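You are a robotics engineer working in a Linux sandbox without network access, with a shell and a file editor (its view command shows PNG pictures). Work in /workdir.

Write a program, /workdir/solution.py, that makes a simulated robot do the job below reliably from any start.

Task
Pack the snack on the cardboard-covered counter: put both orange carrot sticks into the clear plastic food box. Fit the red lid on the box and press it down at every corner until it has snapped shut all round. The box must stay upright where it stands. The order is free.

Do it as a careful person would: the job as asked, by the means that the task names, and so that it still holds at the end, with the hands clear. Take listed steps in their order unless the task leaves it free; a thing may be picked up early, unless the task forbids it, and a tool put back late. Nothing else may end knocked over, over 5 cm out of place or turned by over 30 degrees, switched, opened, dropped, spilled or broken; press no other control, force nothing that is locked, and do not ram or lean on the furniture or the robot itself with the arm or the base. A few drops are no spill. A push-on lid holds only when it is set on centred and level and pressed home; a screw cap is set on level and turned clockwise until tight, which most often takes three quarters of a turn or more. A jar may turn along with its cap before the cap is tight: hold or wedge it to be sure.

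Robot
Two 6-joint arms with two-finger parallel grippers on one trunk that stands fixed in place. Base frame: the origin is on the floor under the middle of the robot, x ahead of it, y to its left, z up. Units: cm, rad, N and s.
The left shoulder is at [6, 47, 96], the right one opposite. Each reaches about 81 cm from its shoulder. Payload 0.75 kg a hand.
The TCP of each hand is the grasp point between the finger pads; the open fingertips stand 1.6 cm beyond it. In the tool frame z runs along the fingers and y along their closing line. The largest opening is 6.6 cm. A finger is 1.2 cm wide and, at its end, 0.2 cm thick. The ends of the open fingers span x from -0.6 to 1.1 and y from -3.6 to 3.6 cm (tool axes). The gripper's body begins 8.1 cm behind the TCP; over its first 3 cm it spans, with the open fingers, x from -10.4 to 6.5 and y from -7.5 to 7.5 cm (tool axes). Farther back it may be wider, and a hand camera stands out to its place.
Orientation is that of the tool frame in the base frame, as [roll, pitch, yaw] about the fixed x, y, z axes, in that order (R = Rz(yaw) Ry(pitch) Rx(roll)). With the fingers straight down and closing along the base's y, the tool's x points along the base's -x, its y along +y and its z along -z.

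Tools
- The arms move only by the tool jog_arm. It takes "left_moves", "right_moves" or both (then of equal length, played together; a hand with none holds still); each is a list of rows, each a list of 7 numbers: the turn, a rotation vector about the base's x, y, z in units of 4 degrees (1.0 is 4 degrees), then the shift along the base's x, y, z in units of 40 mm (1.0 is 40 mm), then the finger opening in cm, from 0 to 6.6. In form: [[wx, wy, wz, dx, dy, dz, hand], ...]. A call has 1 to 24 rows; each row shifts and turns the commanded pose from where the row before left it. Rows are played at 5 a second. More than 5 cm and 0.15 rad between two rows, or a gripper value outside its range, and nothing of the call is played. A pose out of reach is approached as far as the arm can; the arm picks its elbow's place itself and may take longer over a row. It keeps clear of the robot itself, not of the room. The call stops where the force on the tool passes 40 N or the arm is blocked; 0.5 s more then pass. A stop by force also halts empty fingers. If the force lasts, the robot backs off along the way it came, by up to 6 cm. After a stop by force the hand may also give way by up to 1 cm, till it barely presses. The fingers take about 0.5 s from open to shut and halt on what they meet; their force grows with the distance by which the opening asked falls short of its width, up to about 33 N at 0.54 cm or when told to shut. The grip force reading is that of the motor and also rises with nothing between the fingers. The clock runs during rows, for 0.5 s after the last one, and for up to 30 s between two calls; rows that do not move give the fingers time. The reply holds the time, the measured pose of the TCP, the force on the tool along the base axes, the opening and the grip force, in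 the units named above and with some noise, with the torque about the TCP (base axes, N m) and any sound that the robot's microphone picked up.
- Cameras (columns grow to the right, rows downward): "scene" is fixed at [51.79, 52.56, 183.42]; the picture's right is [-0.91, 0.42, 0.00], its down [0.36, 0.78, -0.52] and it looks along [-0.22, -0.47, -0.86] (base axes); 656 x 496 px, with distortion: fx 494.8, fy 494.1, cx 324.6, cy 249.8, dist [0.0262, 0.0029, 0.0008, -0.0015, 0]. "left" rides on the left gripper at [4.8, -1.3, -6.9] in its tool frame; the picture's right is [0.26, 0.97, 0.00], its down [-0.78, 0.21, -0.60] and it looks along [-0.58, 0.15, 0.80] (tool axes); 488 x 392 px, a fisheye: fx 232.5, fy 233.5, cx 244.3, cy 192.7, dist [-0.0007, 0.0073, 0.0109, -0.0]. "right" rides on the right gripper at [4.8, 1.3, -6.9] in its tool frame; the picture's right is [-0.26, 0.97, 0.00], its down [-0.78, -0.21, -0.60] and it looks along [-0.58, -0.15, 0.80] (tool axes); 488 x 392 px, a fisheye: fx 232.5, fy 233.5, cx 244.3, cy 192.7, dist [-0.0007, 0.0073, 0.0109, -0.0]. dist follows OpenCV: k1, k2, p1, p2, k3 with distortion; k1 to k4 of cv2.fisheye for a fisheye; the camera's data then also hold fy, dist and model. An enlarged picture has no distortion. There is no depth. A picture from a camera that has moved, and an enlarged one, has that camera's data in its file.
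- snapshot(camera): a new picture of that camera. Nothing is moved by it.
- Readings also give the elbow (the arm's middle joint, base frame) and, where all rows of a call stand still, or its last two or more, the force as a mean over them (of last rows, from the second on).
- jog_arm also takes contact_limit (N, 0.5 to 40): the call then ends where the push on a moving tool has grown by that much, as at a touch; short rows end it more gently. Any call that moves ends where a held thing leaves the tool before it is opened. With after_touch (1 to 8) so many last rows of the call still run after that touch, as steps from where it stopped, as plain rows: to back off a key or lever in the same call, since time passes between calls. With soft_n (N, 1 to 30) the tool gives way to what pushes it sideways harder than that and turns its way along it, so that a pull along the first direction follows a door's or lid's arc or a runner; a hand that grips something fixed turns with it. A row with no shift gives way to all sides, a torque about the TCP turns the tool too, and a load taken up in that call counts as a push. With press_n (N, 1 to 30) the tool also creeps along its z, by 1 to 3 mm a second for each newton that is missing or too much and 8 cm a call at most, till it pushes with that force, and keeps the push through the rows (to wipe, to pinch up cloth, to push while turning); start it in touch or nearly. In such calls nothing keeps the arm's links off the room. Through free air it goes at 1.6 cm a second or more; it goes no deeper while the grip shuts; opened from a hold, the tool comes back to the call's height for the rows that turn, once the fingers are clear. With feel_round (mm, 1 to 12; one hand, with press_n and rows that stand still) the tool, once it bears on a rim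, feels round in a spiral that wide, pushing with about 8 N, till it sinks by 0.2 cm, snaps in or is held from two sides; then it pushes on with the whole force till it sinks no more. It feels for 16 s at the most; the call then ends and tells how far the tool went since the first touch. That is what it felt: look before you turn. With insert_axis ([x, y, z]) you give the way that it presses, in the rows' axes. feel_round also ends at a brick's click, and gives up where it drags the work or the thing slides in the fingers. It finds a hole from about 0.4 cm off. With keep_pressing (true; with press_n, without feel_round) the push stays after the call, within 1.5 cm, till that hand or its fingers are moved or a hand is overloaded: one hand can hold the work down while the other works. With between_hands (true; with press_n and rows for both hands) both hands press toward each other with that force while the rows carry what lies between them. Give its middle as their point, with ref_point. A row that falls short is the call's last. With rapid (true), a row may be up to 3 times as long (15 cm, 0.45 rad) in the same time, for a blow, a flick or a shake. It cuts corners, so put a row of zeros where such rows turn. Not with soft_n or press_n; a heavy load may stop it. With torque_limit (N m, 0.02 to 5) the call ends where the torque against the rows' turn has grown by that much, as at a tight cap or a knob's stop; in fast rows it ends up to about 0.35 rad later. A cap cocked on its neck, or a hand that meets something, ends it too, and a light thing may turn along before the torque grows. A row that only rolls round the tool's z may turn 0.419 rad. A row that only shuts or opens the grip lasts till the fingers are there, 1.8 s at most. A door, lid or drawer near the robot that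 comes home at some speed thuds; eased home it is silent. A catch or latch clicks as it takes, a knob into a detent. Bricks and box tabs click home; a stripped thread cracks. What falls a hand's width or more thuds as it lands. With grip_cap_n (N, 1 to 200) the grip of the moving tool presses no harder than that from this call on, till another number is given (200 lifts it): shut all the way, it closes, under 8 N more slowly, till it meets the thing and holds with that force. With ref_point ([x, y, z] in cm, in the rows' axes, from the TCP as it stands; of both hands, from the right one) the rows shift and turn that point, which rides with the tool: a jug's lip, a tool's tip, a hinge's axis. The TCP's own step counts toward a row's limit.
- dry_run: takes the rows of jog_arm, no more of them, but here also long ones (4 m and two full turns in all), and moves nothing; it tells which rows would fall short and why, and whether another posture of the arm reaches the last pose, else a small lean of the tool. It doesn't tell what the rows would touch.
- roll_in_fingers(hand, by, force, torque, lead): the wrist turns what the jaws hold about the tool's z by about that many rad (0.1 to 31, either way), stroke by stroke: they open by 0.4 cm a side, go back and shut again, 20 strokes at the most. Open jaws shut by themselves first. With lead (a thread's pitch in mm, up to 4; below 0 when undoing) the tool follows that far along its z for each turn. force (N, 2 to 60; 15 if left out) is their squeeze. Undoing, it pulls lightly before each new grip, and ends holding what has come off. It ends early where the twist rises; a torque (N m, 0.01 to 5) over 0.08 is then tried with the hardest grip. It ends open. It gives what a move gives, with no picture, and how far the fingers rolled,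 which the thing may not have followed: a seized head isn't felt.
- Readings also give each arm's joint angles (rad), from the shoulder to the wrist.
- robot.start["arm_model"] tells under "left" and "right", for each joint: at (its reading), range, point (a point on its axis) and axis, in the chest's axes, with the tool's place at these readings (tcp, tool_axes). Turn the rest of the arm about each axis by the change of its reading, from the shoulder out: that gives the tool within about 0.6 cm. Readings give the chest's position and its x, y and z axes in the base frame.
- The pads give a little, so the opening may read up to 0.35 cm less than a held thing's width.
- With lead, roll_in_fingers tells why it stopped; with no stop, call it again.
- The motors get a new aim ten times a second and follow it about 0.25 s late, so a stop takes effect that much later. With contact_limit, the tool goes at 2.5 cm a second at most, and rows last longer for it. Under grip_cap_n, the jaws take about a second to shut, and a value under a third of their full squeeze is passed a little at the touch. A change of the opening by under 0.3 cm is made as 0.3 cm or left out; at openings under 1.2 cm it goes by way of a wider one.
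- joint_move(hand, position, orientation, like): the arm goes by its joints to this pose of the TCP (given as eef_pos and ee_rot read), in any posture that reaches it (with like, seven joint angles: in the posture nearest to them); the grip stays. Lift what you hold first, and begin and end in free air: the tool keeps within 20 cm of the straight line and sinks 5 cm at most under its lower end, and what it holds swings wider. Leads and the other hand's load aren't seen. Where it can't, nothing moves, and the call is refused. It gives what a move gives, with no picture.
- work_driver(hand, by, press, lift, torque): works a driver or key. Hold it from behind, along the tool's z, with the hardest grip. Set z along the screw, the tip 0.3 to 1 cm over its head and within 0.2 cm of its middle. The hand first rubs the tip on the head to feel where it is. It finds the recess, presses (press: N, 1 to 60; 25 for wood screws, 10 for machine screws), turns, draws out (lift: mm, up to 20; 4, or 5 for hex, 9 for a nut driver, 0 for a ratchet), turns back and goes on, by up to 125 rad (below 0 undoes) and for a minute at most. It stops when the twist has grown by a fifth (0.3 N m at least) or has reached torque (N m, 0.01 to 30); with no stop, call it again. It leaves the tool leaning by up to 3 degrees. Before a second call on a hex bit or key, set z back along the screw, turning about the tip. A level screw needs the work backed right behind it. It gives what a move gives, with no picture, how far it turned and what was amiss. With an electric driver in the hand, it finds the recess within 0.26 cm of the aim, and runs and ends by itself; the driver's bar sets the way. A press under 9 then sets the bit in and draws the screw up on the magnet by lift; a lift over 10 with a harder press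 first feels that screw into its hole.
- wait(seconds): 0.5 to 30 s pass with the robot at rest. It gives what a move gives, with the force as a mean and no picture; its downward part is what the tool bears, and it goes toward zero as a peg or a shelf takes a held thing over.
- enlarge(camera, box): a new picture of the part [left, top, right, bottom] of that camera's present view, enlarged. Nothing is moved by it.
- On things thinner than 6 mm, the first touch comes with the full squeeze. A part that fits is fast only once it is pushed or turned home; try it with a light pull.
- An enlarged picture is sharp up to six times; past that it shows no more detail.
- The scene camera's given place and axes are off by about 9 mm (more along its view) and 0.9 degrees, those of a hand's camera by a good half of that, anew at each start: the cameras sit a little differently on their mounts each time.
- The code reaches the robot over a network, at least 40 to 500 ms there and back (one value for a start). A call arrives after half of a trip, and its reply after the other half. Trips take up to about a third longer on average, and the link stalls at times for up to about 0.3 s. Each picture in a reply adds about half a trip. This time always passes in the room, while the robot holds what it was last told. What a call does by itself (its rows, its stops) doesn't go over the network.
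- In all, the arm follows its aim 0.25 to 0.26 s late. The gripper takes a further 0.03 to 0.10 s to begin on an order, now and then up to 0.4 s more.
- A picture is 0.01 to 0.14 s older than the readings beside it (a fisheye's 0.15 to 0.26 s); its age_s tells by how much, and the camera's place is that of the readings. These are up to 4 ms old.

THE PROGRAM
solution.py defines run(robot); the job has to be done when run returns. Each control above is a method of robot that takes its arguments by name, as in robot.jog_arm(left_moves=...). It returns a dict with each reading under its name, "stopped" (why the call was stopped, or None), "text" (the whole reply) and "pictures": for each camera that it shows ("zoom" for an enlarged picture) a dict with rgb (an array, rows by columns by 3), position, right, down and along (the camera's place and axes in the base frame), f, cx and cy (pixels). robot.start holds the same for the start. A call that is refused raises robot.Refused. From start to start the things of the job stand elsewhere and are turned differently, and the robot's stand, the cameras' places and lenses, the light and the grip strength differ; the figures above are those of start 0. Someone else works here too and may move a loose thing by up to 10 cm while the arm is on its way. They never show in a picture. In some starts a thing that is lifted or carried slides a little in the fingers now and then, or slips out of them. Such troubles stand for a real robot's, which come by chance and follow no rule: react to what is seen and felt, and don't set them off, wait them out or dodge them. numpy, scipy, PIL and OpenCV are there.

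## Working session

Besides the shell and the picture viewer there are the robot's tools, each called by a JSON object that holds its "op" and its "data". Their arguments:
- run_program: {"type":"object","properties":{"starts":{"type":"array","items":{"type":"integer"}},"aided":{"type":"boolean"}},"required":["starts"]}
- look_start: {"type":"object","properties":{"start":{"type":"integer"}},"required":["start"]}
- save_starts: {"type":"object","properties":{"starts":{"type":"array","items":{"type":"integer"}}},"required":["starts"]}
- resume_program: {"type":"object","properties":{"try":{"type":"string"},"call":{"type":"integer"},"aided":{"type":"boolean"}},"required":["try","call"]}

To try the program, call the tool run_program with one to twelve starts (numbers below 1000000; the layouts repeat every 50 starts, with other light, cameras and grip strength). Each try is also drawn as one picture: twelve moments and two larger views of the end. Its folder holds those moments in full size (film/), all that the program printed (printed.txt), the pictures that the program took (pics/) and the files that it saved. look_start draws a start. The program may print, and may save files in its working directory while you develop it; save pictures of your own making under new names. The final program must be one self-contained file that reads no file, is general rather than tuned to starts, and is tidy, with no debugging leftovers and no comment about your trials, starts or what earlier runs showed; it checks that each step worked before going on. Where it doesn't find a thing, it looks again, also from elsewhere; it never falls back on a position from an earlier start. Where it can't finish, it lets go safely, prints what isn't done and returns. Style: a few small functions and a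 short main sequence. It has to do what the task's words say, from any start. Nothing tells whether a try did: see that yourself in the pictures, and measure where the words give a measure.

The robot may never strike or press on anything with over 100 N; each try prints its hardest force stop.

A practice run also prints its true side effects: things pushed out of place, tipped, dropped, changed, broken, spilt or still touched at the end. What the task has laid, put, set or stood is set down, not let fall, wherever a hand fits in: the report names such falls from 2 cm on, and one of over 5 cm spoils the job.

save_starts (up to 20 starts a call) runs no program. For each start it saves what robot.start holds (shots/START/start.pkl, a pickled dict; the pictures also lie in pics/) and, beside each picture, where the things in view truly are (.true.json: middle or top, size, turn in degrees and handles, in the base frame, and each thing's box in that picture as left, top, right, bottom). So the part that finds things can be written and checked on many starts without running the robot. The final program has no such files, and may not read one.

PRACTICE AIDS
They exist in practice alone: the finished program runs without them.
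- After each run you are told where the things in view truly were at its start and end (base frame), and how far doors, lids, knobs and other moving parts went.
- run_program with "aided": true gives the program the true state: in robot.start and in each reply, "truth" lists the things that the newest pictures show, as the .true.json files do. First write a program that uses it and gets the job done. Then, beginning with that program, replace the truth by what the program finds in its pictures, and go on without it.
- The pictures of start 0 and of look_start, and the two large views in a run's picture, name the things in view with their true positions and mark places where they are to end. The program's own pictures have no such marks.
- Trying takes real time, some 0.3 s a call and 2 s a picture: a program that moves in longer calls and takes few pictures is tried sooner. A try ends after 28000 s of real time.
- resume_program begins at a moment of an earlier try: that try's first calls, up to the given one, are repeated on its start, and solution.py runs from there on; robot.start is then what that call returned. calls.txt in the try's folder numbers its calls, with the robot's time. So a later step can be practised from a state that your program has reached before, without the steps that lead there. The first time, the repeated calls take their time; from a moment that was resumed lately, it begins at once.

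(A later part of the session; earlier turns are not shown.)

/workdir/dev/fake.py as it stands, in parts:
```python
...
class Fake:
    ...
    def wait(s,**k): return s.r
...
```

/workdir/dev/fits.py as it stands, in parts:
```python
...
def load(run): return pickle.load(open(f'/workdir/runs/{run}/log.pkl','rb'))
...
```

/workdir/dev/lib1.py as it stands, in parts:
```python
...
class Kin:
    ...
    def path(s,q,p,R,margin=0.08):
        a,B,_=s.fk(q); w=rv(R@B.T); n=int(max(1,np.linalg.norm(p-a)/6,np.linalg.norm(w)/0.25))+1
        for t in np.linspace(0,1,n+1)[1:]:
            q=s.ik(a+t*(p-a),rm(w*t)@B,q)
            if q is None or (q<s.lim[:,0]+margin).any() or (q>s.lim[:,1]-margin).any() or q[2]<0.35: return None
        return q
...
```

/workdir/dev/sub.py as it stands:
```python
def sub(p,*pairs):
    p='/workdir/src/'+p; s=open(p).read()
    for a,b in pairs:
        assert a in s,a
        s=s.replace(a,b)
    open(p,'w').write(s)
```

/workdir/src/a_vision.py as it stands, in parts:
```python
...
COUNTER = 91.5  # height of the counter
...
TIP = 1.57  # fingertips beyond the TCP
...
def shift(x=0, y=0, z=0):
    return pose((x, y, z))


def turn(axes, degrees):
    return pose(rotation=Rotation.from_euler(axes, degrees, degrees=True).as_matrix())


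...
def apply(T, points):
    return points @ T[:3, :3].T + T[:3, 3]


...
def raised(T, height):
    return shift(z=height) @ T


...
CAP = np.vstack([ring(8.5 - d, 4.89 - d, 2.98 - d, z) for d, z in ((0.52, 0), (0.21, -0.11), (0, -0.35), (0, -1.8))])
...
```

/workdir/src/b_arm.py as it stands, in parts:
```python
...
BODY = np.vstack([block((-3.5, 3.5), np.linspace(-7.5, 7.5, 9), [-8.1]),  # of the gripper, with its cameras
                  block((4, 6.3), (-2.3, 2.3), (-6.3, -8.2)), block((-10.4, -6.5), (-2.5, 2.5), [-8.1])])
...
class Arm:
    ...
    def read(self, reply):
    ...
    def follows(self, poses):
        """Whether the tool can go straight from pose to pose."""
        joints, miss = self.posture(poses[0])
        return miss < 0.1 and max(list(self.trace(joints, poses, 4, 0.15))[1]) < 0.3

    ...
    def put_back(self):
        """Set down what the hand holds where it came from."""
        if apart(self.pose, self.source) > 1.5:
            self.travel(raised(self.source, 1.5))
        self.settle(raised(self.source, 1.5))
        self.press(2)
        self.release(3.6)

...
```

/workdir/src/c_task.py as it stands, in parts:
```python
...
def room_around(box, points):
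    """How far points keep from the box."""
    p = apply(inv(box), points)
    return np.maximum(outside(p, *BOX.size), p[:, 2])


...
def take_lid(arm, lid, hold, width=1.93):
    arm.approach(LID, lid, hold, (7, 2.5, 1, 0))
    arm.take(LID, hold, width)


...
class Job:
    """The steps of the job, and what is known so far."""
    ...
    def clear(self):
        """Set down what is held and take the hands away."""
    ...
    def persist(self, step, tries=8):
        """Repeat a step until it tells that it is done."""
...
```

```bash
cd /workdir; cat src/c_task.py
```

```text
# ---------------------------------------------------------------- plans

FLOOR = -5.95  # inside bottom of the box, from its rim


def room_around(box, points):
    """How far points keep from the box."""
    p = apply(inv(box), points)
    return np.maximum(outside(p, *BOX.size), p[:, 2])


def room_within(p):
    """How far points in the box's frame that reach into it keep from its walls."""
    wall = outside(p, 7.55, 3.95, 2) - 0.09 * np.minimum(p[:, 2], 0)
    return np.maximum(-wall, p[:, 2] + 0.5 * np.maximum(wall - 1.5, 0))


def plan_stick(arm, stick, box, goal, floor, fixed_hold=None):
    """The tool in the stick's frame, and the stick in the frame of a box at goal, as near to floor as can be."""
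    def poses(x, ends):
        along, roll, pitch, u, v, height, *angles = x
        hold = (shift(along, 0, 0.028 * abs(roll) + 0.009 * abs(pitch) - 1.1) @ turn('XYZ', (roll, pitch, ends[0]))
                @ DOWN @ shift(-0.5, 0, -TIP))
        laid = shift(u, v, floor + 0.55 + height) @ turn('ZYX', np.add(angles, [ends[1], 0, 0])) @ shift(z=0.55)
        return hold if fixed_hold is None else fixed_hold, laid

    def misfit(x, ends):
        hold, laid = poses(x, ends)
        pick, place = stick @ hold, goal @ laid @ hold
        body = apply(pick, BODY)
        taking = np.r_[57.6 - arm.stretch(pick), 4 - abs(x[0]), 2.8 - abs(x[2]) / 10, room_around(box, apply(pick, HAND)) - 1,
                       body[:, 2] - COUNTER - np.clip(body[:, 0] - stick[0, 3] + 6, 2, 6)]
        laying = np.r_[57.9 - arm.stretch(place), 59.6 - arm.stretch(raised(place, 6 - x[5])), 3.5 - x[5],
                       room_within(apply(laid @ hold, HAND)) - 0.7, room_within(apply(laid, STICK[::5])) - 0.6,
                       apply(laid, np.vstack([apply(hold, HAND), STICK[::5]]))[:, 2] - floor + 0.1]
        return np.r_[x / scales, 10 * np.minimum(np.r_[taking * (fixed_hold is None), laying], 0)]

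    scales, plans = np.array([4, 5, 30, 2, 2, 0.4, 15, 25, 25]), []
    for ends in product((0, 180) if fixed_hold is None else [0], (0, 180)):
        result = least_squares(misfit, 0.1 * scales, method='lm', x_scale=scales, max_nfev=600, args=[ends])
        hold, laid = poses(result.x, ends)
        joints, misses = zip(arm.posture(stick @ hold), arm.posture(goal @ laid @ hold))
        if max(misses) < 0.6 and result.fun[len(scales):].min() > -8:
            plans.append((result.cost + 10 * sum(misses) + 0.2 * sum(q[5] ** 2 for q in joints), hold, laid))
            print('  stick plan %.1f' % plans[-1][0], result.x, result.fun[9:].min() / 10)
    if not plans:
        raise Trouble(f'the {arm.side} arm finds no way to lay the carrot stick in the box')
    return min(plans, key=lambda plan: plan[0])[1:]


def lid_hold(swing, along, flip):
    """The tool in the lid's frame, pinching its -y side between the rim's top and the skirt's lower edge."""
    return (shift(along, -3.7, 0) @ turn('x', 53) @ DOWN @ shift(0, -0.95, 0.55 - 0.5 * abs(np.sin(np.radians(swing))))
            @ turn('YZ', (swing, flip)) @ shift(-0.5, 0, -TIP))


def hooking(arm, box):
    """The lid's way onto the box, in the box's frame: tilted, it is hooked over one end, then over the far side."""
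    end = np.sign(apply(inv(box), arm.shoulder)[0])
    stages = [(0.6, 0.8, 4.6, 10, 5), (0.6, 0.8, 3, 10, 5), (-0.1, 0.8, 3, 10, 5), (-0.5, 0.8, 1.9, 10, 0),
              (-0.45, -0.3, 1.78, 9.5, 0)]
    return [shift(end * x, y, z) @ turn('xy', (-tilt, end * dip)) for x, y, z, tilt, dip in stages]


def plan_lid(arm, lid, goal, box):
    """The plainest way to move the lid to goal: both poses, turned end for end as needed, and the hold."""
    ways = product((0, 10, -10, 20, -20, 28, -28), (0, 2, -2, 3.5, -3.5), (180, 0), (0, 180), (0, 180))
    ways = sorted(ways, key=lambda way: abs(way[0]) / 5 + abs(way[1]) + (way[2] == 0))
    for straight, (swing, along, flip, *ends) in product((True, False), ways):
        hold, start, end = lid_hold(swing, along, flip), lid @ turn('z', ends[0]), goal @ turn('z', ends[1])
        over = end @ hooking(arm, end)[0] @ hold
        tools = [start @ hold @ shift(z=-5), start @ hold, raised(start @ hold, 9), raised(over, 3), over, end @ hold]
        if (max(map(arm.stretch, tools)) < 58.2 and all(room_around(box, apply(T, BODY)).min() > 2 for T in tools)
                and all(map(arm.follows, [tools] if straight else [tools[:2], tools[3:]]))):
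            print('  lid plan', swing, along, flip, ends, straight)
            return start, end, hold
    raise Trouble(f'the {arm.side} arm finds no way to hold the lid')


# ---------------------------------------------------------------- steps

def sticks_in(view, box):
    """The orange area in the box, counted in carrot sticks."""
    orange, cells = view.plan('orange', raised(box, FLOOR + 0.6)[:3, 3], (9, 9))
    return np.sum((orange > 0.5) & (outside(apply(inv(box), cells), *BOX.size) < 0)) * CELL ** 2 / 14


def take_stick(arm, stick, hold):
    """Grip a carrot stick with the fingertips on the counter, which tells its height best."""
    arm.approach(CARROT, stick, raised(hold, 1), (7, 1.8, 0))
    arm.press(2)
    arm.take(CARROT, hold, 1.12)


def lay_stick(arm, stick, box, floor):
    """Pick up a carrot stick and lay it in the box, at the height of floor."""
    hold, laid = plan_stick(arm, stick, box, box, floor)
    take_stick(arm, stick, hold)
    aim = pose(box[:3, 3], (box @ laid @ hold)[:3, :3])
    arm.face(min((aim @ shift(-2, aside) for aside in (10, -10)), key=arm.distance), 24)
    box = arm.locate(BOX, box)
    held, quality = fit(arm.look(), CARROT, arm.pose @ inv(hold), 2, (1.5, 0.2, 0.3, 3, 6, 3))
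    print('  held', six(hold @ inv(arm.pose) @ held), '%.2f' % quality, arm.opening, tshort('carrot stick'))
    if quality < 0.35:
        raise Trouble('the carrot stick is not seen in the fingers')
    hold, laid = plan_stick(arm, stick, box, box, floor, inv(held) @ arm.pose)
    arm.travel(box @ raised(laid @ hold, 9))
    arm.close_in(BOX, box, [raised(laid @ hold, height) for height in (9, 0)], (0.5, 0.5, 0.5, 0.5, 0.5, 0.7))
    print('  laid', arm.opening, arm.resting, tshort('carrot stick'), tshort('food box'))
    arm.check_grip(CARROT)
    arm.let_go(2.1)
    print('  opened', tshort('carrot stick'), tshort('food box'))
    arm.go(raised(arm.pose, 8), stride=1.5)


def pass_stick(arm, stick, box):
    """Set a carrot stick down beside the box, where the other arm reaches it; its new pose."""
    x, y, _ = arm.shoulder - box[:3, 3]
    spot = shift(*box[:2, 3], stick[2, 3] + 4.85) @ turn('z', np.degrees(np.arctan2(y, x)) + 90) @ shift(y=-13.5)
    hold, laid = plan_stick(arm, stick, box, spot, FLOOR)
    take_stick(arm, stick, hold)
    arm.source = spot @ laid @ hold
    arm.put_back()
    return level(spot @ laid)


def take_lid(arm, lid, hold, width=1.93):
    arm.approach(LID, lid, hold, (7, 2.5, 1, 0))
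    arm.take(LID, hold, width)


def turn_lid_over(arm, lid, spot, box):
    """Take a lid that lies on its back by an end flap, and set it down at spot so that it tips onto its flaps."""
    for bearing, end, side in product((0, 30, -30, 60), (1, -1), (1, -1)):
        hold = shift(8.35 * end, 1.2 * side, -1.6) @ turn('XZ', (42 * side, -90 * side)) @ shift(-0.5, 0, -TIP)
        pick = lid @ hold
        place = shift(*spot[:2, 3], COUNTER + 6.5) @ turn('ZX', (bearing + 90 * side, 57 * side)) @ hold
        if (arm.can_grasp(pick, box) and arm.can_grasp(place, box)):
            take_lid(arm, lid, hold, 0.3)
            arm.source = raised(place, -1.5)
            return arm.put_back()
    raise Trouble(f'the {arm.side} arm finds no way to turn the lid over')


def see_lid(view, guess, reach):
    lid, quality = fit(view, LID, guess, reach, reach * np.array([1, 1, 1, 3, 3, 3]))
    print('  see', six(lid), '%.2f' % quality, true_on(), SPY.n)
    if quality < 0.5:
        raise Trouble('the lid is not seen above the box')
    return lid


def hook_lid(arm, zoom, box, held):
    """Steer the held lid onto the box by the other hand's pictures; its pose in the box's frame."""
    way = hooking(arm, box)
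    arm.travel(box @ raised(way[0], 1.4) @ inv(held))
    arm.check_grip(LID)
    view = zoom()
    lid = see_lid(view, inv(box) @ arm.pose @ held, 2.5)
    seen, quality = fit(view, BOX, np.eye(4), 0.6, (0.3, 0.3, 0.02, 0.1, 0.1, 1))
    print('  box', six(seen), '%.2f' % quality)
    if quality < 0.3 or apart(seen, np.eye(4)) > 0.3:
        raise Trouble('the box is no longer where it was')
    for goal, within in zip(way, (0.4, 0.22, np.inf, np.inf, np.inf)):
        print('  goal', six(goal))
        for _ in range(6):
            before = arm.pose @ held
            arm.settle(before @ inv(lid) @ goal @ inv(held), 0.08, 0.7, corrections=3 if within < 1 else 1)
            lid = see_lid(zoom(), lid @ inv(before) @ arm.pose @ held, 0.8)
            if norm(difference(lid, goal) * [1, 1, 0.4, 4, 4, 6]) < within:
                break
        if norm(difference(lid, goal) * [0.5, 0.5, 1, 8, 15, 10]) > 0.9:
            raise Trouble('the lid has caught on the box')
    return lid


def press(arm, lid, x, y, force, rub=None):
    """Press down on a point of the lid with the shut fingertips; the lid's pose."""
    tip = shift(-1, 0, -TIP)
    above = arm.tipped(arm.leaning(apply(lid, np.array([x, y, 4.5])), 15), tip) @ tip
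    arm.travel(above, 0)
    lid = arm.close_in(LID, lid, [raised(inv(lid) @ above, height) for height in (0, -3.9)])
    arm.press(force, rub)
    print('  pressed', x, y, six(inv(lid) @ arm.pose @ shift(1, 0, TIP)), SPY.last[arm.side + '_force'], tshort('lid'), tshort('food box'))
    arm.go(raised(arm.pose, 5), stride=1.5)
    return lid


def level_lid(arm, zoom, box):
    """Rub the lid toward where it still rests on the rim, until it has dropped in all round; its pose."""
    lid = see_lid(zoom(), shift(z=SEATED + 0.3), 1.2)
    for length in (0.7, 0.9, 1.1):
        if 2.3 < slope(lid) < 11:
            rub = length * lid[:3, :2] @ lid[2, :2] / norm(lid[2, :2])
            press(arm, box @ lid, 0, 0, 1.5, box[:2, :3] @ rub)
            lid = see_lid(zoom(), shift(*rub / 2) @ lid, 1.2)
            print('! rubbed', six(lid), true_on(), tshort('food box'))
    if slope(lid) > 2.3 or lid[2, 3] > SEATED + 0.7:
        raise Trouble('the lid does not sit level on the box')
    return box @ level(lid)


class Job:
    """The steps of the job, and what is known so far."""

    def __init__(self, robot):
        self.robot, self.arms = robot, [Arm(robot, 'left'), Arm(robot, 'right')]
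        self.box = self.witness = None  # the box, and the arm that last measured it
        self.lid = self.lid_spot = None  # the lid once it is on the box, and where it lay before
        self.stick = None  # the carrot stick whose turn it is
        self.packed = 0

    def call(self, T, *goals):
        """The arm that best reaches T, and the goals too if it can; the other one makes way."""
        arm, other = sorted(self.arms, key=lambda arm: max([arm.distance(T) + 4, *map(arm.distance, goals)]))
        other.park()
        return arm

    def overviews(self):
        """Pictures of the work area: from the fixed camera, then from both hands."""
        for arm in self.arms:
            arm.park()
        yield View(self.robot.snapshot(camera='scene')['pictures']['scene'])
        for y in (12, -12, 35, -35):
            arm = self.call(shift(y=y))
            arm.face(arm.leaning(np.array([42, y, COUNTER]), 0), 36, OPEN)
            yield arm.look()

    def guesses(self, shape):
        known = self.box if shape is BOX else self.stick if shape is CARROT else None
        if known is not None:
            yield known
        for view in self.overviews():
            yield from [level(T) for T, merit in sightings(view, shape, (42, 4), (22, 46)) if merit > 0.1][:4]

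    def find(self, shape, wanted=lambda T: True):
        """Look for a thing and measure it from close by; the arm that did, and the thing's pose."""
        for guess in filter(wanted, self.guesses(shape)):
            try:
                goal = guess if shape is BOX else self.lid_spot if self.on_box(guess) else self.box
                arm = self.call(guess, guess if goal is None else goal)
                print('find', shape.name, six(guess), arm.side, SPY.n, SPY.t)
                if shape is not BOX and arm is not self.witness and not self.on_box(guess):
                    self.box, self.witness = arm.examine(BOX, self.box), arm
                T = arm.examine(shape, guess, wanted)
                print('  found', six(T), tshort(shape.name), 'skew', six(pose(rotation=arm.skew))[3:])
                return arm, T
            except Trouble as trouble:
                print('!', trouble)
        raise Trouble(f'no {shape.name} is found')

    def on_box(self, T):
        return outside(apply(inv(self.box), T[:3, 3]), *BOX.size) < 0

    def pack_stick(self):
        """Put one carrot stick into the box; True once both are seen in it."""
        self.witness, self.box = self.find(BOX)
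        seen = sticks_in(self.witness.look(), self.box)
        print('! sticks seen %.2f' % seen, self.packed, SPY.t)
        if seen > (0.7 if self.packed >= 2 else 1.7):  # one may lie on the other
            return True
        try:
            arm, self.stick = self.find(CARROT, lambda T: not self.on_box(T))
        except Trouble:
            if seen > 1.15:
                return True
            raise
        if arm.distance(self.box) > 66.5:
            self.stick = pass_stick(arm, self.stick, self.box)
        else:
            lay_stick(arm, self.stick, self.box, FLOOR + (1.1 if seen > 0.3 else 0.2))
            self.stick, self.packed = None, self.packed + 1
        return False

    def seat_lid(self):
        """Set the lid on the box; a lid that lies on it askew is first taken off again."""
        arm, lid = self.find(LID)
        if lid[2, 2] < 0:
            turn_lid_over(arm, lid, lid if self.lid_spot is None else self.lid_spot, self.box)
            raise Trouble('the lid lay on its back')
        if self.on_box(lid) and self.lid_spot is not None:
            lid, spot, hold = plan_lid(arm, lid, self.lid_spot, self.box)
            take_lid(arm, lid, hold)
            arm.source = spot @ hold
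            raise Trouble('the lid did not sit right')
        self.lid_spot = level(lid)
        lid, box, hold = plan_lid(arm, lid, self.box, self.box)
        zoom = self.arms[arm is self.arms[0]].watch(box)
        take_lid(arm, lid, hold)
        hook_lid(arm, zoom, box, inv(hold))
        arm.release(4.3)
        self.lid = level_lid(arm, zoom, box)

    def snapped(self):
        return any(arm.snapped for arm in self.arms)

    def shut_lid(self):
        """Press the lid until it snaps, then at every corner."""
        arm = self.call(self.lid)
        lid = arm.examine(LID, self.lid)
        for force in (12, 20):
            if not self.snapped():
                lid = press(arm, lid, 0, 0, force)
        for x, y in ((1, 1), (-1, -1), (1, -1), (-1, 1)):
            lid = press(arm, lid, 5.2 * x, 1.8 * y, 8)
        if not self.snapped():
            raise Trouble('the lid does not snap')

    def close_box(self):
        if self.lid is None:
            self.seat_lid()
        self.shut_lid()
        return True

    def clear(self):
        """Set down what is held and take the hands away."""
        self.witness = None
        for arm in self.arms * 2:
            try:
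                if arm.source is not None and arm.opening > 0.1:
                    arm.put_back()
                elif arm.lifted(arm.pose)[2, 3] > arm.pose[2, 3] + 1:
                    arm.go(arm.pose @ shift(z=-4), stride=1.5)
                arm.hull, arm.source = HAND, None
                arm.park()
            except (Trouble, self.robot.Refused) as trouble:
                print('!', trouble)

    def persist(self, step, tries=8):
        """Repeat a step until it tells that it is done."""
        for _ in range(tries):
            try:
                if step():
                    return True
            except (Trouble, self.robot.Refused) as trouble:
                print('!', trouble, SPY.n, SPY.t)
                self.clear()
        return False


def run(robot):
    job = Job(robot)
    if not job.persist(job.pack_stick, 8):
        print('! Not done: the carrot sticks are not both in the box, and the lid is not on.')
    elif not job.persist(job.close_box, 5):
        print('! Not done: the carrot sticks are in the box, but the lid is not shut.')
    job.clear()
    print('! end', SPY.n, SPY.t)
```

```bash
cd /workdir; cat src/a_vision.py; cat src/z_spy.py; cat dev/exp_high.py; cat mk.sh; cat dev/t63.py; ls runs | tail -20
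```

```text
"""Pack two carrot sticks into the clear box, set the red lid on it and press it shut.

Poses are 4x4 matrices in the base frame (cm). A thing's frame lies in the middle of its
top, x along its length. Things are found by templates and measured by fitting outlines.
"""
from collections import namedtuple
from itertools import product

import cv2
import numpy as np
from numpy.linalg import inv, norm
from scipy.optimize import least_squares
from scipy.spatial.transform import Rotation

COUNTER = 91.5  # height of the counter
RIM = COUNTER + 6.1  # top of the box
SEATED = 0.8  # top of the lid above the rim when it sits on the box
TIP = 1.57  # fingertips beyond the TCP
OPEN = 6.6
CELL = 0.2  # grid of the plan views


class Trouble(Exception):
    """A step that did not work."""


# ---------------------------------------------------------------- geometry

def pose(position=(0, 0, 0), rotation=np.eye(3)):
    T = np.eye(4)
    T[:3, :3], T[:3, 3] = rotation, position
    return T


def shift(x=0, y=0, z=0):
    return pose((x, y, z))


def turn(axes, degrees):
    return pose(rotation=Rotation.from_euler(axes, degrees, degrees=True).as_matrix())


def twist(v):
    return pose(v[:3], cv2.Rodrigues(np.array(v[3:], float))[0])


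def apply(T, points):
    return points @ T[:3, :3].T + T[:3, 3]


def difference(A, B):
    """Shift and rotation vector that lead from pose A to pose B, in base axes."""
    return np.r_[B[:3, 3] - A[:3, 3], cv2.Rodrigues(B[:3, :3] @ A[:3, :3].T)[0].ravel()]


def moved(T, v):
    """Pose T shifted and turned about its own origin by v, given in base axes."""
    return pose(T[:3, 3] + v[:3], twist(v)[:3, :3] @ T[:3, :3])


def raised(T, height):
    return shift(z=height) @ T


def apart(A, B):
    """Distance between two poses, seen from above."""
    return norm(A[:2, 3] - B[:2, 3])


def heading(T):
    return np.degrees(np.arctan2(T[1, 0], T[0, 0]))


def slope(T):
    return np.degrees(np.arccos(min(1, abs(T[2, 2]))))


def level(T):
    return shift(*T[:3, 3]) @ turn('z', heading(T))


def outside(points, half_length, half_width, radius):
    """Signed distance from a rounded rectangle, seen from above."""
    q = np.abs(points[..., :2]) - [half_length - radius, half_width - radius]
    return norm(np.maximum(q, 0), axis=-1) + np.minimum(q.max(-1), 0) - radius


def ring(half_length, half_width, radius, z):
    a = np.linspace(0, np.pi / 2, 6)
    corner = np.c_[half_length + radius * (np.cos(a) - 1), half_width + radius * (np.sin(a) - 1), 0 * a + z]
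    return np.vstack([corner * [x, y, 1] for x in (1, -1) for y in (1, -1)])


def block(xs, ys, zs):
    return np.array(list(product(xs, ys, zs)), float)


# parts: convex point sets; colour: the picture channel that is high inside; blur: how far off
# its edge may be seen; size: half length, half width and corner radius; tops: heights to try
Shape = namedtuple('Shape', 'name parts colour contrast blur size tops')
FLAP = block((8.3, 8.52), (-2.48, 2.48), (-0.66, -2.75))
FINGER = np.vstack([block((0, 0.98), (3.28, 3.33), [TIP]), block((-0.6, 1.68), (3.28, 4.4), [-1.5])])
CAP = np.vstack([ring(8.5 - d, 4.89 - d, 2.98 - d, z) for d, z in ((0.52, 0), (0.21, -0.11), (0, -0.35), (0, -1.8))])
FLANGE = np.vstack([ring(8.1, 4.47, 2.5, 0), ring(8.1, 4.47, 2.5, -0.35)])
TUB = np.vstack([ring(7.72, 4.09, 2.12, -0.35), ring(7.19, 3.56, 2.12, -5.65), ring(6.89, 3.26, 1.82, -6.1)])
STICK = np.vstack([ring(5 - d, 0.585 - d, 0.3 - d, -0.55 + z * s)
                   for d, z in ((0.29, 0.54), (0.09, 0.45), (0, 0.24)) for s in (1, -1)])
LID = Shape('lid', [CAP, FLAP, FLAP * [-1, 1, 1]], 'red', 0.6, 0.1, (8.5, 4.89, 2.98), [COUNTER + 2.7, RIM + SEATED])
BOX = Shape('box', [FLANGE, TUB], 'pale', 0.06, 0.1, (8.1, 4.47, 2.5), RIM + np.array([0, 1, -1, 2, -2]))
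CARROT = Shape('carrot stick', [STICK], 'orange', 0.3, 0.35, (5, 0.7, 0.2), [COUNTER + 1.1])
FINGERS = Shape('fingers', [FINGER, FINGER * [1, -1, 1]], 'dark', 0.3, 0.1, None, None)


# ---------------------------------------------------------------- pictures

class View:
    """A picture with its camera's pose and the colour channels that tell things apart."""

    def __init__(self, picture, correction=np.eye(4)):
        self.picture, self.correction = picture, correction
        axes = np.c_[picture['right'], picture['down'], picture['along']]
        self.pose = correction @ pose(picture['position'], Rotation.from_matrix(axes).as_matrix())
        self.rgb = cv2.GaussianBlur(picture['rgb'].astype(np.float32), (0, 0), 0.8)
        r, g, b = self.rgb.transpose(2, 0, 1) + 8
        self.colour = dict(pale=b / r, dark=1 - np.tanh((r / 110) ** 2),
                           red=np.tanh((np.minimum(r - 3 * g + 2 * b, 2 * (r - g)) - 8) / r / 0.3),
                           orange=np.clip(np.minimum(0.56 * r - b, 2 * (g - b) - 0.15 * r) / r / 0.2, 0, 1))
        opaque = (self.colour['red'] > 0.3) | (self.colour['orange'] > 0.3) | (r < 60)
        self.colour['pale'][cv2.dilate(np.uint8(opaque), np.ones((5, 5))) > 0] = np.nan

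    def pixels(self, points):
        x, y, z = apply(inv(self.pose), points).T
        p, k = self.picture, self.picture.get('dist', np.zeros(5))
        if p.get('model') == 'fisheye':
            t = np.arctan2(np.hypot(x, y), z)
            m = t * np.polyval([*k[3::-1], 1], t * t) / (np.hypot(x, y) + 1e-9)
        else:
            z = np.maximum(z, 1e-3)
            m = np.polyval([k[1], k[0], 1], (x * x + y * y) / (z * z)) / z
        return np.c_[p['cx'] + p['f'] * x * m, p['cy'] + p.get('fy', p['f']) * y * m]

    def scale(self, point):
        """Pixels per cm at that point."""
        return self.picture['f'] / norm(point - self.pose[:3, 3])

    def plan(self, colour, centre, half):
        """A channel laid onto the level plane through centre, and the places of its cells."""
        xs, ys = (c + np.arange(-h, h, CELL) for c, h in zip(centre, half))
        grid = np.stack(np.broadcast_arrays(xs[None], ys[:, None], centre[2]), -1)
        image = cv2.GaussianBlur(self.colour[colour], (0, 0), 0.4 * CELL * self.scale(centre))
        return sample(image, self.pixels(grid.reshape(-1, 3)).reshape(len(ys), -1, 2)), grid


def sample(image, pixels):
    u, v = np.moveaxis(pixels, -1, 0).astype(np.float32)
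    return cv2.remap(image, u, v, cv2.INTER_LINEAR, borderValue=(np.nan,) * 3)


def directions(image, floor):
    """Directions of an image's slopes, with and without sign; slopes under floor fade out."""
    dy, dx = np.nan_to_num(np.gradient(image))
    dx, dy = (dx, dy) / np.sqrt(dx * dx + dy * dy + floor * floor)
    return [dx, dy, dx * dx - dy * dy, 2 * dx * dy]


def search(view, shape, centre, half):
    """The best (pose, score) matches of a level shape's border, with its top within half of centre."""
    below, band = {'pale': (0.15, 0.25), 'red': (0.8, 1.5), 'orange': (0.5, 0.7)}[shape.colour]
    n, headings = 52, np.arange(0, 180, 4)
    image, grid = view.plan(shape.colour, np.subtract(centre, [0, 0, below]), np.add(half, n * CELL))
    layers = directions(image, 0.004) if shape is BOX else [np.nan_to_num(image)]
    cells = CELL * block(range(-n, n + 1), range(-n, n + 1), [0])[:, [1, 0, 2]]
    scores = []
    for angle in headings:
        d = outside(apply(turn('z', -angle), cells), *shape.size).reshape(2 * n + 1, -1)
        inner, outer = (d < 0) & (d > -band), (d > 0) & (d < band)
        if shape is BOX:
            kernels = [k * (inner | outer) / (inner | outer).sum() / 2 for k in directions(-d, 1e-6)]
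        else:
            kernels = [inner / inner.sum() - outer / outer.sum()]
        scores.append(sum(cv2.filter2D(a, -1, k) for a, k in zip(layers, kernels))[n:-n, n:-n])
    scores, grid, found = np.array(scores), grid[n:-n, n:-n], []
    for _ in range(4 if shape is CARROT or max(half) > 20 else 2):
        k, j, i = np.unravel_index(scores.argmax(), scores.shape)
        T = shift(*grid[j, i, :2], centre[2]) @ turn('z', headings[k])
        found.append((T, scores[k, j, i]))
        scores[:, outside(apply(inv(T), grid), *((5.5, 1.1, 1) if shape is CARROT else [max(half) / 15] * 3)) < 0] = -1
    return found


def outline(shape, T, whole_flange=False):
    """Points and directions on the silhouette, in the shape's frame; T is its pose in the camera."""
    def flat(points):
        p = apply(T, points)
        return np.float32(1000 * p[:, :2] / np.maximum(p[:, 2:], 0.5))

    hulls = [part[cv2.convexHull(flat(part), returnPoints=False)[:, 0]] for part in shape.parts]
    points, ways = [], []
    for i, hull in enumerate(hulls):
        sides = np.roll(hull, -1, 0) - hull
        ends = np.r_[0, np.cumsum(norm(sides, axis=1))]
        along = np.arange(0, ends[-1], 0.25)
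        k = np.searchsorted(ends, along, 'right') - 1
        d = sides[k] / np.diff(ends)[k, None]
        p = hull[k] + d * (along - ends[k])[:, None]
        covers = [flat(h) for h in hulls[:i] + ([] if whole_flange else hulls[i + 1:])]
        seen = [all(cv2.pointPolygonTest(c, uv, False) < 0 for c in covers) for uv in flat(p).tolist()]
        points.append(p[seen])
        ways.append(d[seen])
    return np.vstack(points), np.vstack(ways)


def edges(view, shape, T, reach):
    """For each outline point: the picture's edge within reach (cm), its normal, its weight, and if it is in view."""
    points, ways = outline(shape, inv(view.pose) @ T, shape is BOX and reach < 0.25)
    at = view.pixels(apply(T, points))
    tangent = view.pixels(apply(T, points + 0.01 * ways)) - at
    tangent /= norm(tangent, axis=1, keepdims=True) + 1e-12
    normal = tangent[:, ::-1] * [1, -1]
    scale = view.scale(T[:3, 3])
    span = int(max(2, reach * scale))
    offsets = np.arange(-span - 3, span + 4)

    def across(image):
        return np.mean([sample(image, (at + a * tangent)[:, None] + offsets[:, None] * normal[:, None])
                        for a in (-1.5, 0, 1.5)], 0)

    colour = across(view.colour[shape.colour])
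    drop = np.nan_to_num(colour[:, 1:-5] - colour[:, 5:-1]) / shape.contrast
    if shape.colour == 'pale':
        steep = np.nan_to_num(colour[:, 1:-3] - colour[:, 3:-1])
    else:
        rgb = across(view.rgb)
        steep = np.nan_to_num(norm(rgb[:, 1:-3] - rgb[:, 3:-1], axis=2))
        drop = np.minimum(drop, 1.3) * np.clip(1 - 1.5 * np.nan_to_num(colour[:, 6:]), 0, 1)
    a, b, c = steep[:, :-2], steep[:, 1:-1], steep[:, 2:]
    weight = np.minimum(drop, 1) * ((drop > 0.15) & (b >= a) & (b > c) & (b > 0))
    merit = weight * np.abs(b) ** 0.15 * np.exp(-0.5 * (offsets[3:-3] / span) ** 2)
    best = np.arange(len(at)), merit.argmax(1)
    offset = (offsets[3:-3] + 0.5 * (a - c) / np.minimum(a - 2 * b + c, -1e-9))[best] * (weight[best] > 0)
    return points, at + normal * offset[:, None], normal / scale, weight[best], ~np.isnan(colour).any(1)


def agreement(view, shape, T, beyond=(0, 0)):
    """How much of the outline (or of its part beyond that x and y) lies on edges in the picture, 0 to 1."""
    points, at, normal, weight, in_view = edges(view, shape, T, 1.2 * shape.blur)
    near = np.abs(((view.pixels(apply(T, points)) - at) * normal).sum(1)) < shape.blur
    part = (np.abs(points[:, :2]) >= beyond).all(1)
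    return np.sum(weight * near * part) / np.sqrt(part.sum() * max(np.sum(in_view * part), 0.4 * part.sum()) + 1)


def descend(view, shape, rough, guess, reach, doubt):
    """Fit an outline from coarse to fine, at first with the rough shape."""
    def misfit(T):
        return ((view.pixels(apply(T, points)) - at) * normal).sum(1)

    T, stiffness = guess, 1 / np.r_[doubt[:3], np.radians(doubt[3:])] ** 2
    for span in np.geomspace(reach, 1.2 * shape.blur, 9)[np.r_[0, 0, 0:9]]:
        points, at, normal, weight, _ = edges(view, shape if span < 0.25 else rough, T, span)
        for tolerance in np.maximum(shape.blur / 2, span * 0.7 ** np.arange(1, 5)):
            r = misfit(T)
            J = np.array([misfit(T @ twist(d)) - r for d in 1e-4 * np.eye(6)]) / 1e-4
            W = J * weight / (1 + (r / tolerance) ** 2) / shape.blur ** 2
            pull = W @ r + stiffness * difference(np.eye(4), inv(guess) @ T)
            T = T @ twist(-np.linalg.solve(W @ J.T + np.diag(stiffness), pull))
    return T, agreement(view, shape, T)


def fit(view, shape, guess, reach, doubt=(3, 3, 3, 10, 10, 10)):
    """The pose whose outline matches the picture, and the quality of the match (0 to 1).

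    reach: how far off the guess's outline may be (cm); doubt: its spread (cm, degrees).
    The box is clear and shows several outlines, so its flange is also tried by itself.
    """
    starts = [BOX, BOX._replace(parts=[FLANGE])] if shape is BOX else [shape]
    return max((descend(view, shape, rough, guess, reach, doubt) for rough in starts), key=lambda result: result[1])


def rate(view, shape, guess, score):
    """The fitted pose of a template match, and its merit (0 to 1)."""
    T, quality = fit(view, shape, guess, 1.2, (2, 2, 2, 6, 6, 6))
    if shape is BOX:  # its round corners tell it from pale slabs
        quality, score = min(quality, 2 * agreement(view, shape, T, (6.25, 2.6))), 1.6 * score
    if shape is LID:  # its flaps tell which way up it is
        quality = (quality + agreement(view, shape, T, (8, 0))) / 2
    return T, quality * min(1, 1.25 * score) / (1 + (slope(T) / (45 if shape is LID else 20)) ** 2)


def sightings(view, shape, middle, half):
    """The likely (pose, merit) of a shape within half of middle, the best first."""
    wide, found, distinct = max(half) > 20, [], []
    ways_up = [np.eye(4), shift(z=-2.7) @ turn('x', 180)] if shape is LID and not wide else [np.eye(4)]
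    for top in shape.tops[:2 if wide else None]:
        matches = search(view, shape, np.r_[middle, top], half)
        found += [rate(view, shape, guess @ way, score) for guess, score in matches if score > 0.2 for way in ways_up]
    for T, merit in sorted(found, key=lambda entry: -entry[1]):
        if all(apart(T, other) > 3 for other, _ in distinct):
            distinct.append((T, merit))
            if half[0] < 20: print('    sight', shape.name, six(T), 'm %.2f' % merit)
    return distinct


# ---- development harness
import pickle, sys, re, traceback, time
np.set_printoptions(precision=2, suppress=True, linewidth=220)
LOG = []
def six(T): return np.r_[T[:3, 3], Rotation.from_matrix(T[:3, :3]).as_euler('xyz', degrees=True)]
class Spy:
    def __init__(s, robot): s.robot = robot; s.start = robot.start; s.Refused = robot.Refused; s.last = robot.start; s.n = 0; s.t = 0; s.seen = {}; LOG.append(('call', 'start', {}, robot.start)); global SPY; SPY = s
    def __getattr__(s, name):
        def call(**k):
            r = getattr(s.robot, name)(**k); s.n += 1; s.last = r; s.t = r.get('t', s.t); LOG.append(('call', name, k, r))
            extra = [l for l in r['text'].split('\n') if l and not re.match(r'(t:|left|right|chest|stops so|picture|truth)', l)]
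            if extra and name not in ('snapshot', 'enlarge'): print('   >>', s.n, r['t'], extra)
            return r
        return call
def truth(name):
    return [x for x in SPY.last.get('truth', []) if x['name'] == name]
def tpose(t, shape): return shift(*t['centre'][:2], t['centre'][2] + t['size'][2] / 2) @ turn('z', t['yaw'])
def tshort(name): return [(*t['centre'], t['yaw'], t['tilt']) for t in truth({'box': 'food box'}.get(name, name))]
def true_on():
    b, l = truth('food box'), truth('lid')
    if not b or not l: return ''
    p = apply(inv(shift(*b[0]['centre'][:2], RIM) @ turn('z', b[0]['yaw'])), np.add(l[0]['centre'], [0, 0, .9]))
    return 'true %s %g tilt %g' % (p, (l[0]['yaw'] - b[0]['yaw'] + 90) % 180 - 90, l[0]['tilt'])
_fit = fit
def fit(view, shape, guess, reach, doubt=(3, 3, 3, 10, 10, 10)):
    T, q = _fit(view, shape, guess, reach, doubt)
    LOG.append(('fit', shape.colour, dict(pictures=[view.picture], poses=[view.pose.copy()], guess=guess, reach=reach, doubt=doubt, n=SPY.n, truth=SPY.last.get('truth')), (T, q)))
    return T, q
_run = run
def run(robot):
    out = sys.stdout; sys.stdout = open('out.txt', 'w')
    try: _run(Spy(robot))
    except Exception: traceback.print_exc(file=sys.stdout); print('CRASH', file=out)
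    finally:
        pickle.dump(LOG, open('log.pkl', 'wb')); sys.stdout.close(); sys.stdout = out
        print(''.join(l for l in open('out.txt') if l.startswith('!')), end='')
MODE = 'bad'
if MODE != 'all':
    def _pack(self): self.witness, self.box = self.find(BOX); return True
    def _shut(self):
        arm = self.call(self.lid); lid = arm.examine(LID, self.lid)
        for force in (12, 20):
            if not self.snapped(): lid = press(arm, lid, 0, 0, force)
        print('! snapped', self.snapped(), true_on())
        if not self.snapped(): raise Trouble('the lid does not snap')
    Job.pack_stick = _pack; Job.shut_lid = _shut
if MODE == 'bad':
    _hooking = hooking
    def hooking(arm, box):
        way = _hooking(arm, box)
        return way[:3] + [raised(T, 0.25) @ turn('z', 1) for T in way[3:]]
def resume(robot):
    first = pickle.load(open('/workdir/runs/%s/log.pkl' % RUN, 'rb'))[0][3]
    robot.start = first
    job = Job(robot)
    r = robot.wait(seconds=0.5)
    for a in job.arms: a.read(r)
    t = [x for x in r['truth'] if x['name'] == 'food box'][0]
    job.box = shift(*t['centre'][:2], RIM) @ turn('z', t['yaw'])
    return job
def _run(robot):
    job = resume(robot); job.arms[0].park(); arm = job.arms[1]
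    head = float(re.findall(r'watch \[(.*)\]', open('/workdir/runs/%s/out.txt' % RUN).read())[0].split()[-1])
    lid = arm.examine(LID, raised(job.box, SEATED + .3))
    print('! lid', six(lid), true_on(), arm.side)
    if np.cos(np.radians(heading(lid) - head)) < 0: lid = lid @ turn('z', 180)
    for x, y, f in ((5.2, -1.8, 4), (5.2, -1.8, 8), (5.2, -1.8, 12), (0, 0, 12), (5.2, -1.8, 20)):
        lid = press(arm, lid, x, y, f)
        print('!', x, y, f, true_on(), arm.snapped, tshort('food box'))
        if arm.snapped: break
# mk.sh exp RUN
(cat src/a_vision.py src/b_arm.py src/c_task.py src/z_spy.py; echo "RUN = '$2'"; cat dev/$1.py) > solution.py
import sys; sys.path.insert(0,'/workdir')
from solution import *
import solution as S
L=pickle.load(open('/workdir/runs/037_start102/log.pkl','rb'))
class R: start=L[0][3]
S.SPY=type('X',(),dict(n=0,last={}))
arm=Arm(R,'right')
for alpha,tilt,off in ((42,57,1.2),(44,57,1.2),(40,60,1.2),(40,60,0)):
  side=1
  h=shift(8.35,off*side,-1.6)@turn('x',alpha*side)@turn('z',-90*side)@shift(-0.5,0,-TIP); lid=shift(40,-25,COUNTER)@turn('x',180)
  T=turn('x',tilt*side); pts=apply(T,np.vstack(LID.parts)); T=raised(T,-pts[:,2].min())
  print(alpha,tilt,off,'pick',apply(lid@h,HAND[len(BODY):])[:,2].min()-COUNTER, apply(lid@h,BODY)[:,2].min()-COUNTER,'place body',apply(T@h,BODY)[:,2].min(),'tool z',(T@h)[:3,2],'x',(T@h)[:3,0],'grip',(T@h)[:3,3])
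def hold_(end,side): return shift(8.35*end,1.2*side,-1.6)@turn('x',42*side)@turn('z',-90*side)@shift(-0.5,0,-TIP)
for x,y in ((32,-22),(37,-22),(43,-27),(48,-22),(40,-12),(36,-32)):
  for head in (90,45,0,135):
    lid=shift(x,y,COUNTER)@turn('ZX',(head,180)); out=[]
    for end,side in product((1,-1),(1,-1)):
        h=hold_(end,side); pick=lid@h
        if not(arm.stretch(pick@shift(z=-6))<58 and arm.follows([pick@shift(z=-6),pick,raised(pick,8)])): continue
        ok=[]
        for yaw in range(0,360,30):
            T=turn('ZX',(yaw,57*side)); T=shift(x,y,COUNTER+.5-apply(T,np.vstack(LID.parts))[:,2].min())@T; P=T@h
            away=P[:2,2]@(P[:2,3]-arm.shoulder[:2])/norm(P[:2,3]-arm.shoulder[:2])
            if arm.stretch(P)<58 and arm.follows([raised(P,8),P,P@shift(z=-5)]): ok.append('%d(%.1f)'%(np.degrees(np.arctan2(P[1,2],P[0,2])),arm.posture(P)[0][4]))
        out.append(f'{end},{side}: '+' '.join(ok))
    print(x,y,head,' | '.join(out))
029_start61
029_start62
029_start63
029_start65
029_start67
030_start61
031_start61
032_start63
033_start63
034_start63
035_start63
036_start63
037_start102
037_start103
037_start105
037_start107
037_start113
037_start115
037_start118
037_start121
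```

```bash
cd /workdir; grep -n "" runs/037_start102/out.txt | sed -n 1,80p | cut -c1-200; sed -n 25,45p runs/037_start102/calls.txt | cut -c1-150
```

```text
1:find box [48.07 -7.95 94.98  0.    0.   79.82] right 3 6.3
2:    sight box [47.5 -8.2 97.3] m 0.84 q 0.89 s 0.59
3:    sight box [ 46.9 -12.5  97.1] m 0.07 q 0.09 s 0.40
4:  found [46.45 -8.3  96.86  0.    0.   81.9 ] [(47.1, -8.4, 94.5, 79.0, 0)] skew [-0.34  4.84  0.03]
5:find lid [ 36.85 -27.14  90.7    0.     0.    91.23] right 8 27.1
6:    sight lid [ 35.4 -27.2  94.2] m 0.87 q 0.89 s 1.18
7:  found [ 36.16 -27.11  94.26   0.    -0.    92.69] [(36.0, -27.0, 93.3, -90.0, 0)] skew [-0.08  1.41  0.05]
8:  lid plan 0 0 180 [180, 180] True
9:    sight box [47.1 -7.9 96.3] m 0.61 q 0.62 s 0.53
10:  watch [  46.59   -8.54   96.82   -0.43   -0.15 -102.54] 0.94
11:  close lid [ 35.98 -25.75  94.63  -0.03  -0.81 -86.75] 0.90 [(36.0, -27.0, 93.3, -90.0, 0)]
12:  close lid [ 36.02 -25.87  94.61  -0.27  -0.85 -86.43] 0.86 [(36.0, -27.0, 93.3, -90.0, 0)]
13:  close lid [ 36.01 -25.91  94.62  -0.38  -0.92 -86.33] 0.85 [(36.0, -27.0, 93.3, -90.0, 0)]
14:  gripped 1.92 94.44 [(36.1, -27.0, 93.4, -90.0, 2)]
15:   >> 33 75.6 ['stopped in row 3 (right hand): the held thing left the tool; the commanded pose is now the measured one']
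16:! the right arm was stopped: stopped in row 3 (right hand): the held thing left the tool; the commanded pose is now the measured one 33 75.6
17:find lid [ 42.35 -28.16  88.21   0.     0.    93.82] right 36 85.2
18:    sight box [47.2 -8.3 97.3] m 0.87 q 0.87 s 0.71
19:    sight lid [ 42.4 -26.5  94. ] m 0.35 q 0.49 s 0.99
20:! the right camera does not find the lid
21:find lid [ 41.9  -31.3   86.69   0.     0.    89.5 ] right 42 101.6
22:    sight lid [ 42.2 -26.7  93.2] m 0.51 q 0.57 s 1.07
23:    sight lid [ 38.8 -25.7  96.7] m 0.03 q 0.52 s 0.48
24:  found [ 43.31 -26.5   93.57   0.     0.    92.61] [(42.3, -26.6, 92.3, -90.0, 180)] skew [ 1.6  -3.91  0.1 ]
25:  lid plan 0 0 180 [180, 180] True
26:    sight box [46.4 -8.3 97. ] m 0.54 q 0.54 s 0.68
27:  watch [  46.76   -8.63   97.02    0.04   -0.21 -102.36] 0.87
28:  close lid [ 42.41 -25.68  94.8    2.99  -0.22 -87.12] 0.66 [(42.3, -26.6, 92.3, -90.0, 180)]
29:  close lid [ 42.13 -26.13  94.58   2.18  -0.12 -86.91] 0.68 [(42.3, -26.6, 92.3, -90.0, 180)]
30:  close lid [ 42.02 -26.21  94.44   2.09  -0.14 -86.9 ] 0.69 [(42.3, -26.6, 92.3, -90.0, 180)]
31:  gripped 0.0 94.16 [(43.5, -26.7, 92.3, -91.0, 180)]
32:! the lid is not held properly 67 147.7
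33:find lid [ 43.63 -28.09  88.33   0.     0.    92.83] right 72 160.5
34:    sight box [48.5 -7.8 97.9] m 0.72 q 0.91 s 0.65
35:    sight box [ 48.  -11.8  97.4] m 0.10 q 0.18 s 0.35
36:    sight lid [ 42.8 -27.1  93.8] m 0.36 q 0.56 s 0.98
37:  found [ 45.62 -26.49  94.44   0.     0.    92.29] [(43.5, -26.7, 92.3, -91.0, 180)] skew [ 1.52 -8.71  0.62]
38:  lid plan 0 0 180 [180, 180] True
39:    sight box [46.6 -8.6 97. ] m 0.57 q 0.57 s 0.57
40:  watch [  46.66   -8.55   96.88   -0.56    0.16 -102.18] 0.88
41:  close lid [ 44.09 -25.84  95.48   7.6   -0.62 -87.77] 0.71 [(43.5, -26.7, 92.3, -91.0, 180)]
42:  close lid [ 43.42 -26.21  95.09   6.92  -0.32 -87.02] 0.60 [(43.5, -26.7, 92.3, -91.0, 180)]
43:  close lid [ 43.2  -26.3   94.92   6.89  -0.31 -87.04] 0.67 [(43.5, -26.7, 92.3, -91.0, 180)]
44:  gripped 0.0 94.18 [(40.1, -26.6, 95.7, -90.0, 48)]
45:! the lid is not held properly 100 219.5
46:find lid [ 38.1  -26.79  90.59   0.     0.    91.04] right 105 232.6
47:    sight box [49.5 -7.6 98.6] m 0.59 q 0.89 s 0.53
48:    sight lid [ 36.6 -27.   94.2] m 0.87 q 0.89 s 1.20
49:  found [ 37.27 -26.69  94.21   0.     0.    93.76] [(37.3, -26.6, 93.3, -90.0, 0)] skew [-0.1   2.08  1.35]
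50:  lid plan 0 0 180 [180, 180] True
51:    sight box [46.4 -8.4 97. ] m 0.63 q 0.63 s 0.61
52:  watch [  46.82   -8.63   97.06    0.02   -0.36 -102.36] 0.92
53:  close lid [ 37.18 -25.06  94.51  -0.71  -0.87 -85.72] 0.88 [(37.3, -26.6, 93.3, -90.0, 0)]
54:  close lid [ 37.32 -25.29  94.53  -1.01  -0.89 -85.37] 0.87 [(37.3, -26.6, 93.3, -90.0, 0)]
55:  close lid [ 37.31 -25.37  94.53  -1.07  -0.94 -85.35] 0.84 [(37.3, -26.6, 93.3, -90.0, 0)]
56:  gripped 1.92 94.62 [(37.6, -26.6, 93.5, -91.0, 3)]
57:! the lid is not held properly 134 293.7
58:   >> 136 299.6 ['stopped in row 3 (right hand): the held thing left the tool; the commanded pose is now the measured one']
59:! the right arm was stopped: stopped in row 3 (right hand): the held thing left the tool; the commanded pose is now the measured one
60:find lid [ 38.57 -27.01  90.36   0.     0.    88.05] right 140 308.9
61:    sight box [47.  -8.1 97.3] m 0.88 q 0.88 s 0.52
62:    sight lid [ 37.9 -26.6  94.2] m 0.85 q 0.85 s 0.95
63:  found [ 37.86 -26.7   94.22   0.     0.    90.56] [(37.9, -26.6, 93.3, -93.0, 0)] skew [-0.14  2.03  1.35]
64:  lid plan 0 0 180 [180, 180] True
65:    sight box [47.2 -9.9 96. ] m 0.61 q 0.63 s 0.61
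66:    sight box [46.8 -6.5 97.4] m 0.36 q 0.39 s 0.52
67:  watch [  47.3    -7.94   96.45    1.59    2.6  -102.32] 0.90
68:  close lid [ 37.83 -25.08  94.5   -0.69  -0.99 -88.73] 0.89 [(37.9, -26.6, 93.3, -93.0, 0)]
69:  close lid [ 37.96 -25.31  94.54  -0.98  -1.02 -88.45] 0.84 [(37.9, -26.6, 93.3, -93.0, 0)]
70:  close lid [ 37.94 -25.38  94.53  -1.08  -1.11 -88.47] 0.84 [(37.9, -26.6, 93.3, -93.0, 0)]
71:  gripped 1.92 94.51 [(38.1, -26.6, 93.4, -94.0, 2)]
72:  see [  1.44   0.84   4.79 -14.9    5.77  -1.85] 0.95 true [-1.3  -0.66  4.7 ] -2 tilt 16 173
73:  box [-0.05 -0.06  0.   -0.08  0.02 -0.28] 0.81
74:  goal [  0.6   0.8   4.6 -10.    5.    0. ]
75:  see [ 0.85  0.86  4.53 -9.86  5.09 -0.53] 0.93 true [-0.67 -0.74  4.4 ] 0 tilt 11 178
76:  goal [  0.6   0.8   3.  -10.    5.    0. ]
77:  see [  0.67   0.8    2.97 -10.28   4.85  -0.19] 0.92 true [-0.49 -0.61  2.9 ] 0 tilt 11 183
78:  goal [ -0.1   0.8   3.  -10.    5.    0. ]
79:  see [ -0.3    0.64   2.97 -10.25   5.28   0.12] 0.92 true [-0.08 -0.63  2.8 ] 0 tilt 11 186
80:  goal [ -0.5    0.8    2.15 -10.     0.17   0.98]
25 63.4 s jog_arm
26 64.8 s wait
27 65.3 s snapshot
28 67.0 s jog_arm
29 68.3 s jog_arm
30 69.7 s jog_arm
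31 71.5 s jog_arm
32 73.3 s jog_arm
33 75.6 s jog_arm
34 79.4 s jog_arm
35 85.2 s jog_arm
36 85.7 s snapshot
37 91.0 s jog_arm
38 92.5 s wait
39 93.0 s snapshot
40 100.2 s jog_arm
41 101.6 s wait
42 102.1 s snapshot
43 104.5 s jog_arm
44 106.0 s wait
45 106.4 s snapshot
```

```bash
cd /workdir; cat > /tmp/e.py <<'E'
import sys; sys.path.insert(0,'dev')
from sub import sub
sub('c_task.py',
('''def plan_lid(arm, lid, goal, box):''','''def passable(arm, tools, box):
    """Whether the tool can go straight from pose to pose, with its body clear of box and counter."""
    body = np.vstack([apply(T, BODY) for T in tools])
    return (max(map(arm.stretch, tools)) < 58.2 and room_around(box, body).min() > 2
            and body[:, 2].min() > COUNTER - 1 and arm.follows(tools))


def plan_lid(arm, lid, goal, box):'''),
('''        if (max(map(arm.stretch, tools)) < 58.2 and all(room_around(box, apply(T, BODY)).min() > 2 for T in tools)
                and all(map(arm.follows, [tools] if straight else [tools[:2], tools[3:]]))):
''','''        if all(passable(arm, part, box) for part in ([tools] if straight else [tools[:2], tools[3:]])):
'''),
('''    for bearing, end, side in product((0, 30, -30, 60), (1, -1), (1, -1)):
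        hold = shift(8.35 * end, 1.2 * side, -1.6) @ turn('XZ', (42 * side, -90 * side)) @ shift(-0.5, 0, -TIP)
        pick = lid @ hold
        place = shift(*spot[:2, 3], COUNTER + 6.5) @ turn('ZX', (bearing + 90 * side, 57 * side)) @ hold
        if (arm.can_grasp(pick, box) and arm.can_grasp(place, box)):
            take_lid(arm, lid, hold, 0.3)
            arm.source = raised(place, -1.5)
            return arm.put_back()
''','''    for bearing, end, side in product((0, 30, -30, 60, 90), (1, -1), (1, -1)):
        hold = shift(8.35 * end, 1.2 * side, -1.6) @ turn('XZ', (42 * side, -90 * side)) @ shift(-0.5, 0, -TIP)
        edgewise = shift(*spot[:2, 3], COUNTER + 5.1) @ turn('ZX', (bearing + 90 * side, 57 * side))
        ways = [[T @ hold @ shift(z=-6), T @ hold, raised(T @ hold, 8)] for T in (lid, edgewise)]
        if room_around(box, apply(edgewise, CAP)).min() > 2 and all(passable(arm, way, box) for way in ways):
            print('  flip plan', bearing, end, side)
            take_lid(arm, lid, hold, 0.3)
            arm.source = edgewise @ hold
            return arm.put_back()
'''),
('job.persist(job.pack_stick, 8)','job.persist(job.pack_stick)'),
('job.persist(job.close_box, 5)','job.persist(job.close_box)'),
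)
E
python3 /tmp/e.py
cat > dev/exp_flip.py <<'E'
def resume(robot):
    first = pickle.load(open('/workdir/runs/%s/log.pkl' % RUN, 'rb'))[0][3]
    robot.start = first
    job = Job(robot)
    r = robot.wait(seconds=0.5)
    for a in job.arms: a.read(r)
    return job
def _run(robot):
    job = resume(robot)
    job.box = shift(46.45, -8.3, 96.86) @ turn('z', 81.9)
    job.lid_spot = shift(36.16, -27.11, 94.26) @ turn('z', 92.7)
    job.clear()
    job.persist(job.close_box, 3)
    job.clear()
E
sed -i "s/^MODE = .*/MODE = 'lid'/" src/z_spy.py; sh mk.sh exp_flip 037_start102; python3 -c "import solution"
```

```text
(no output)
```

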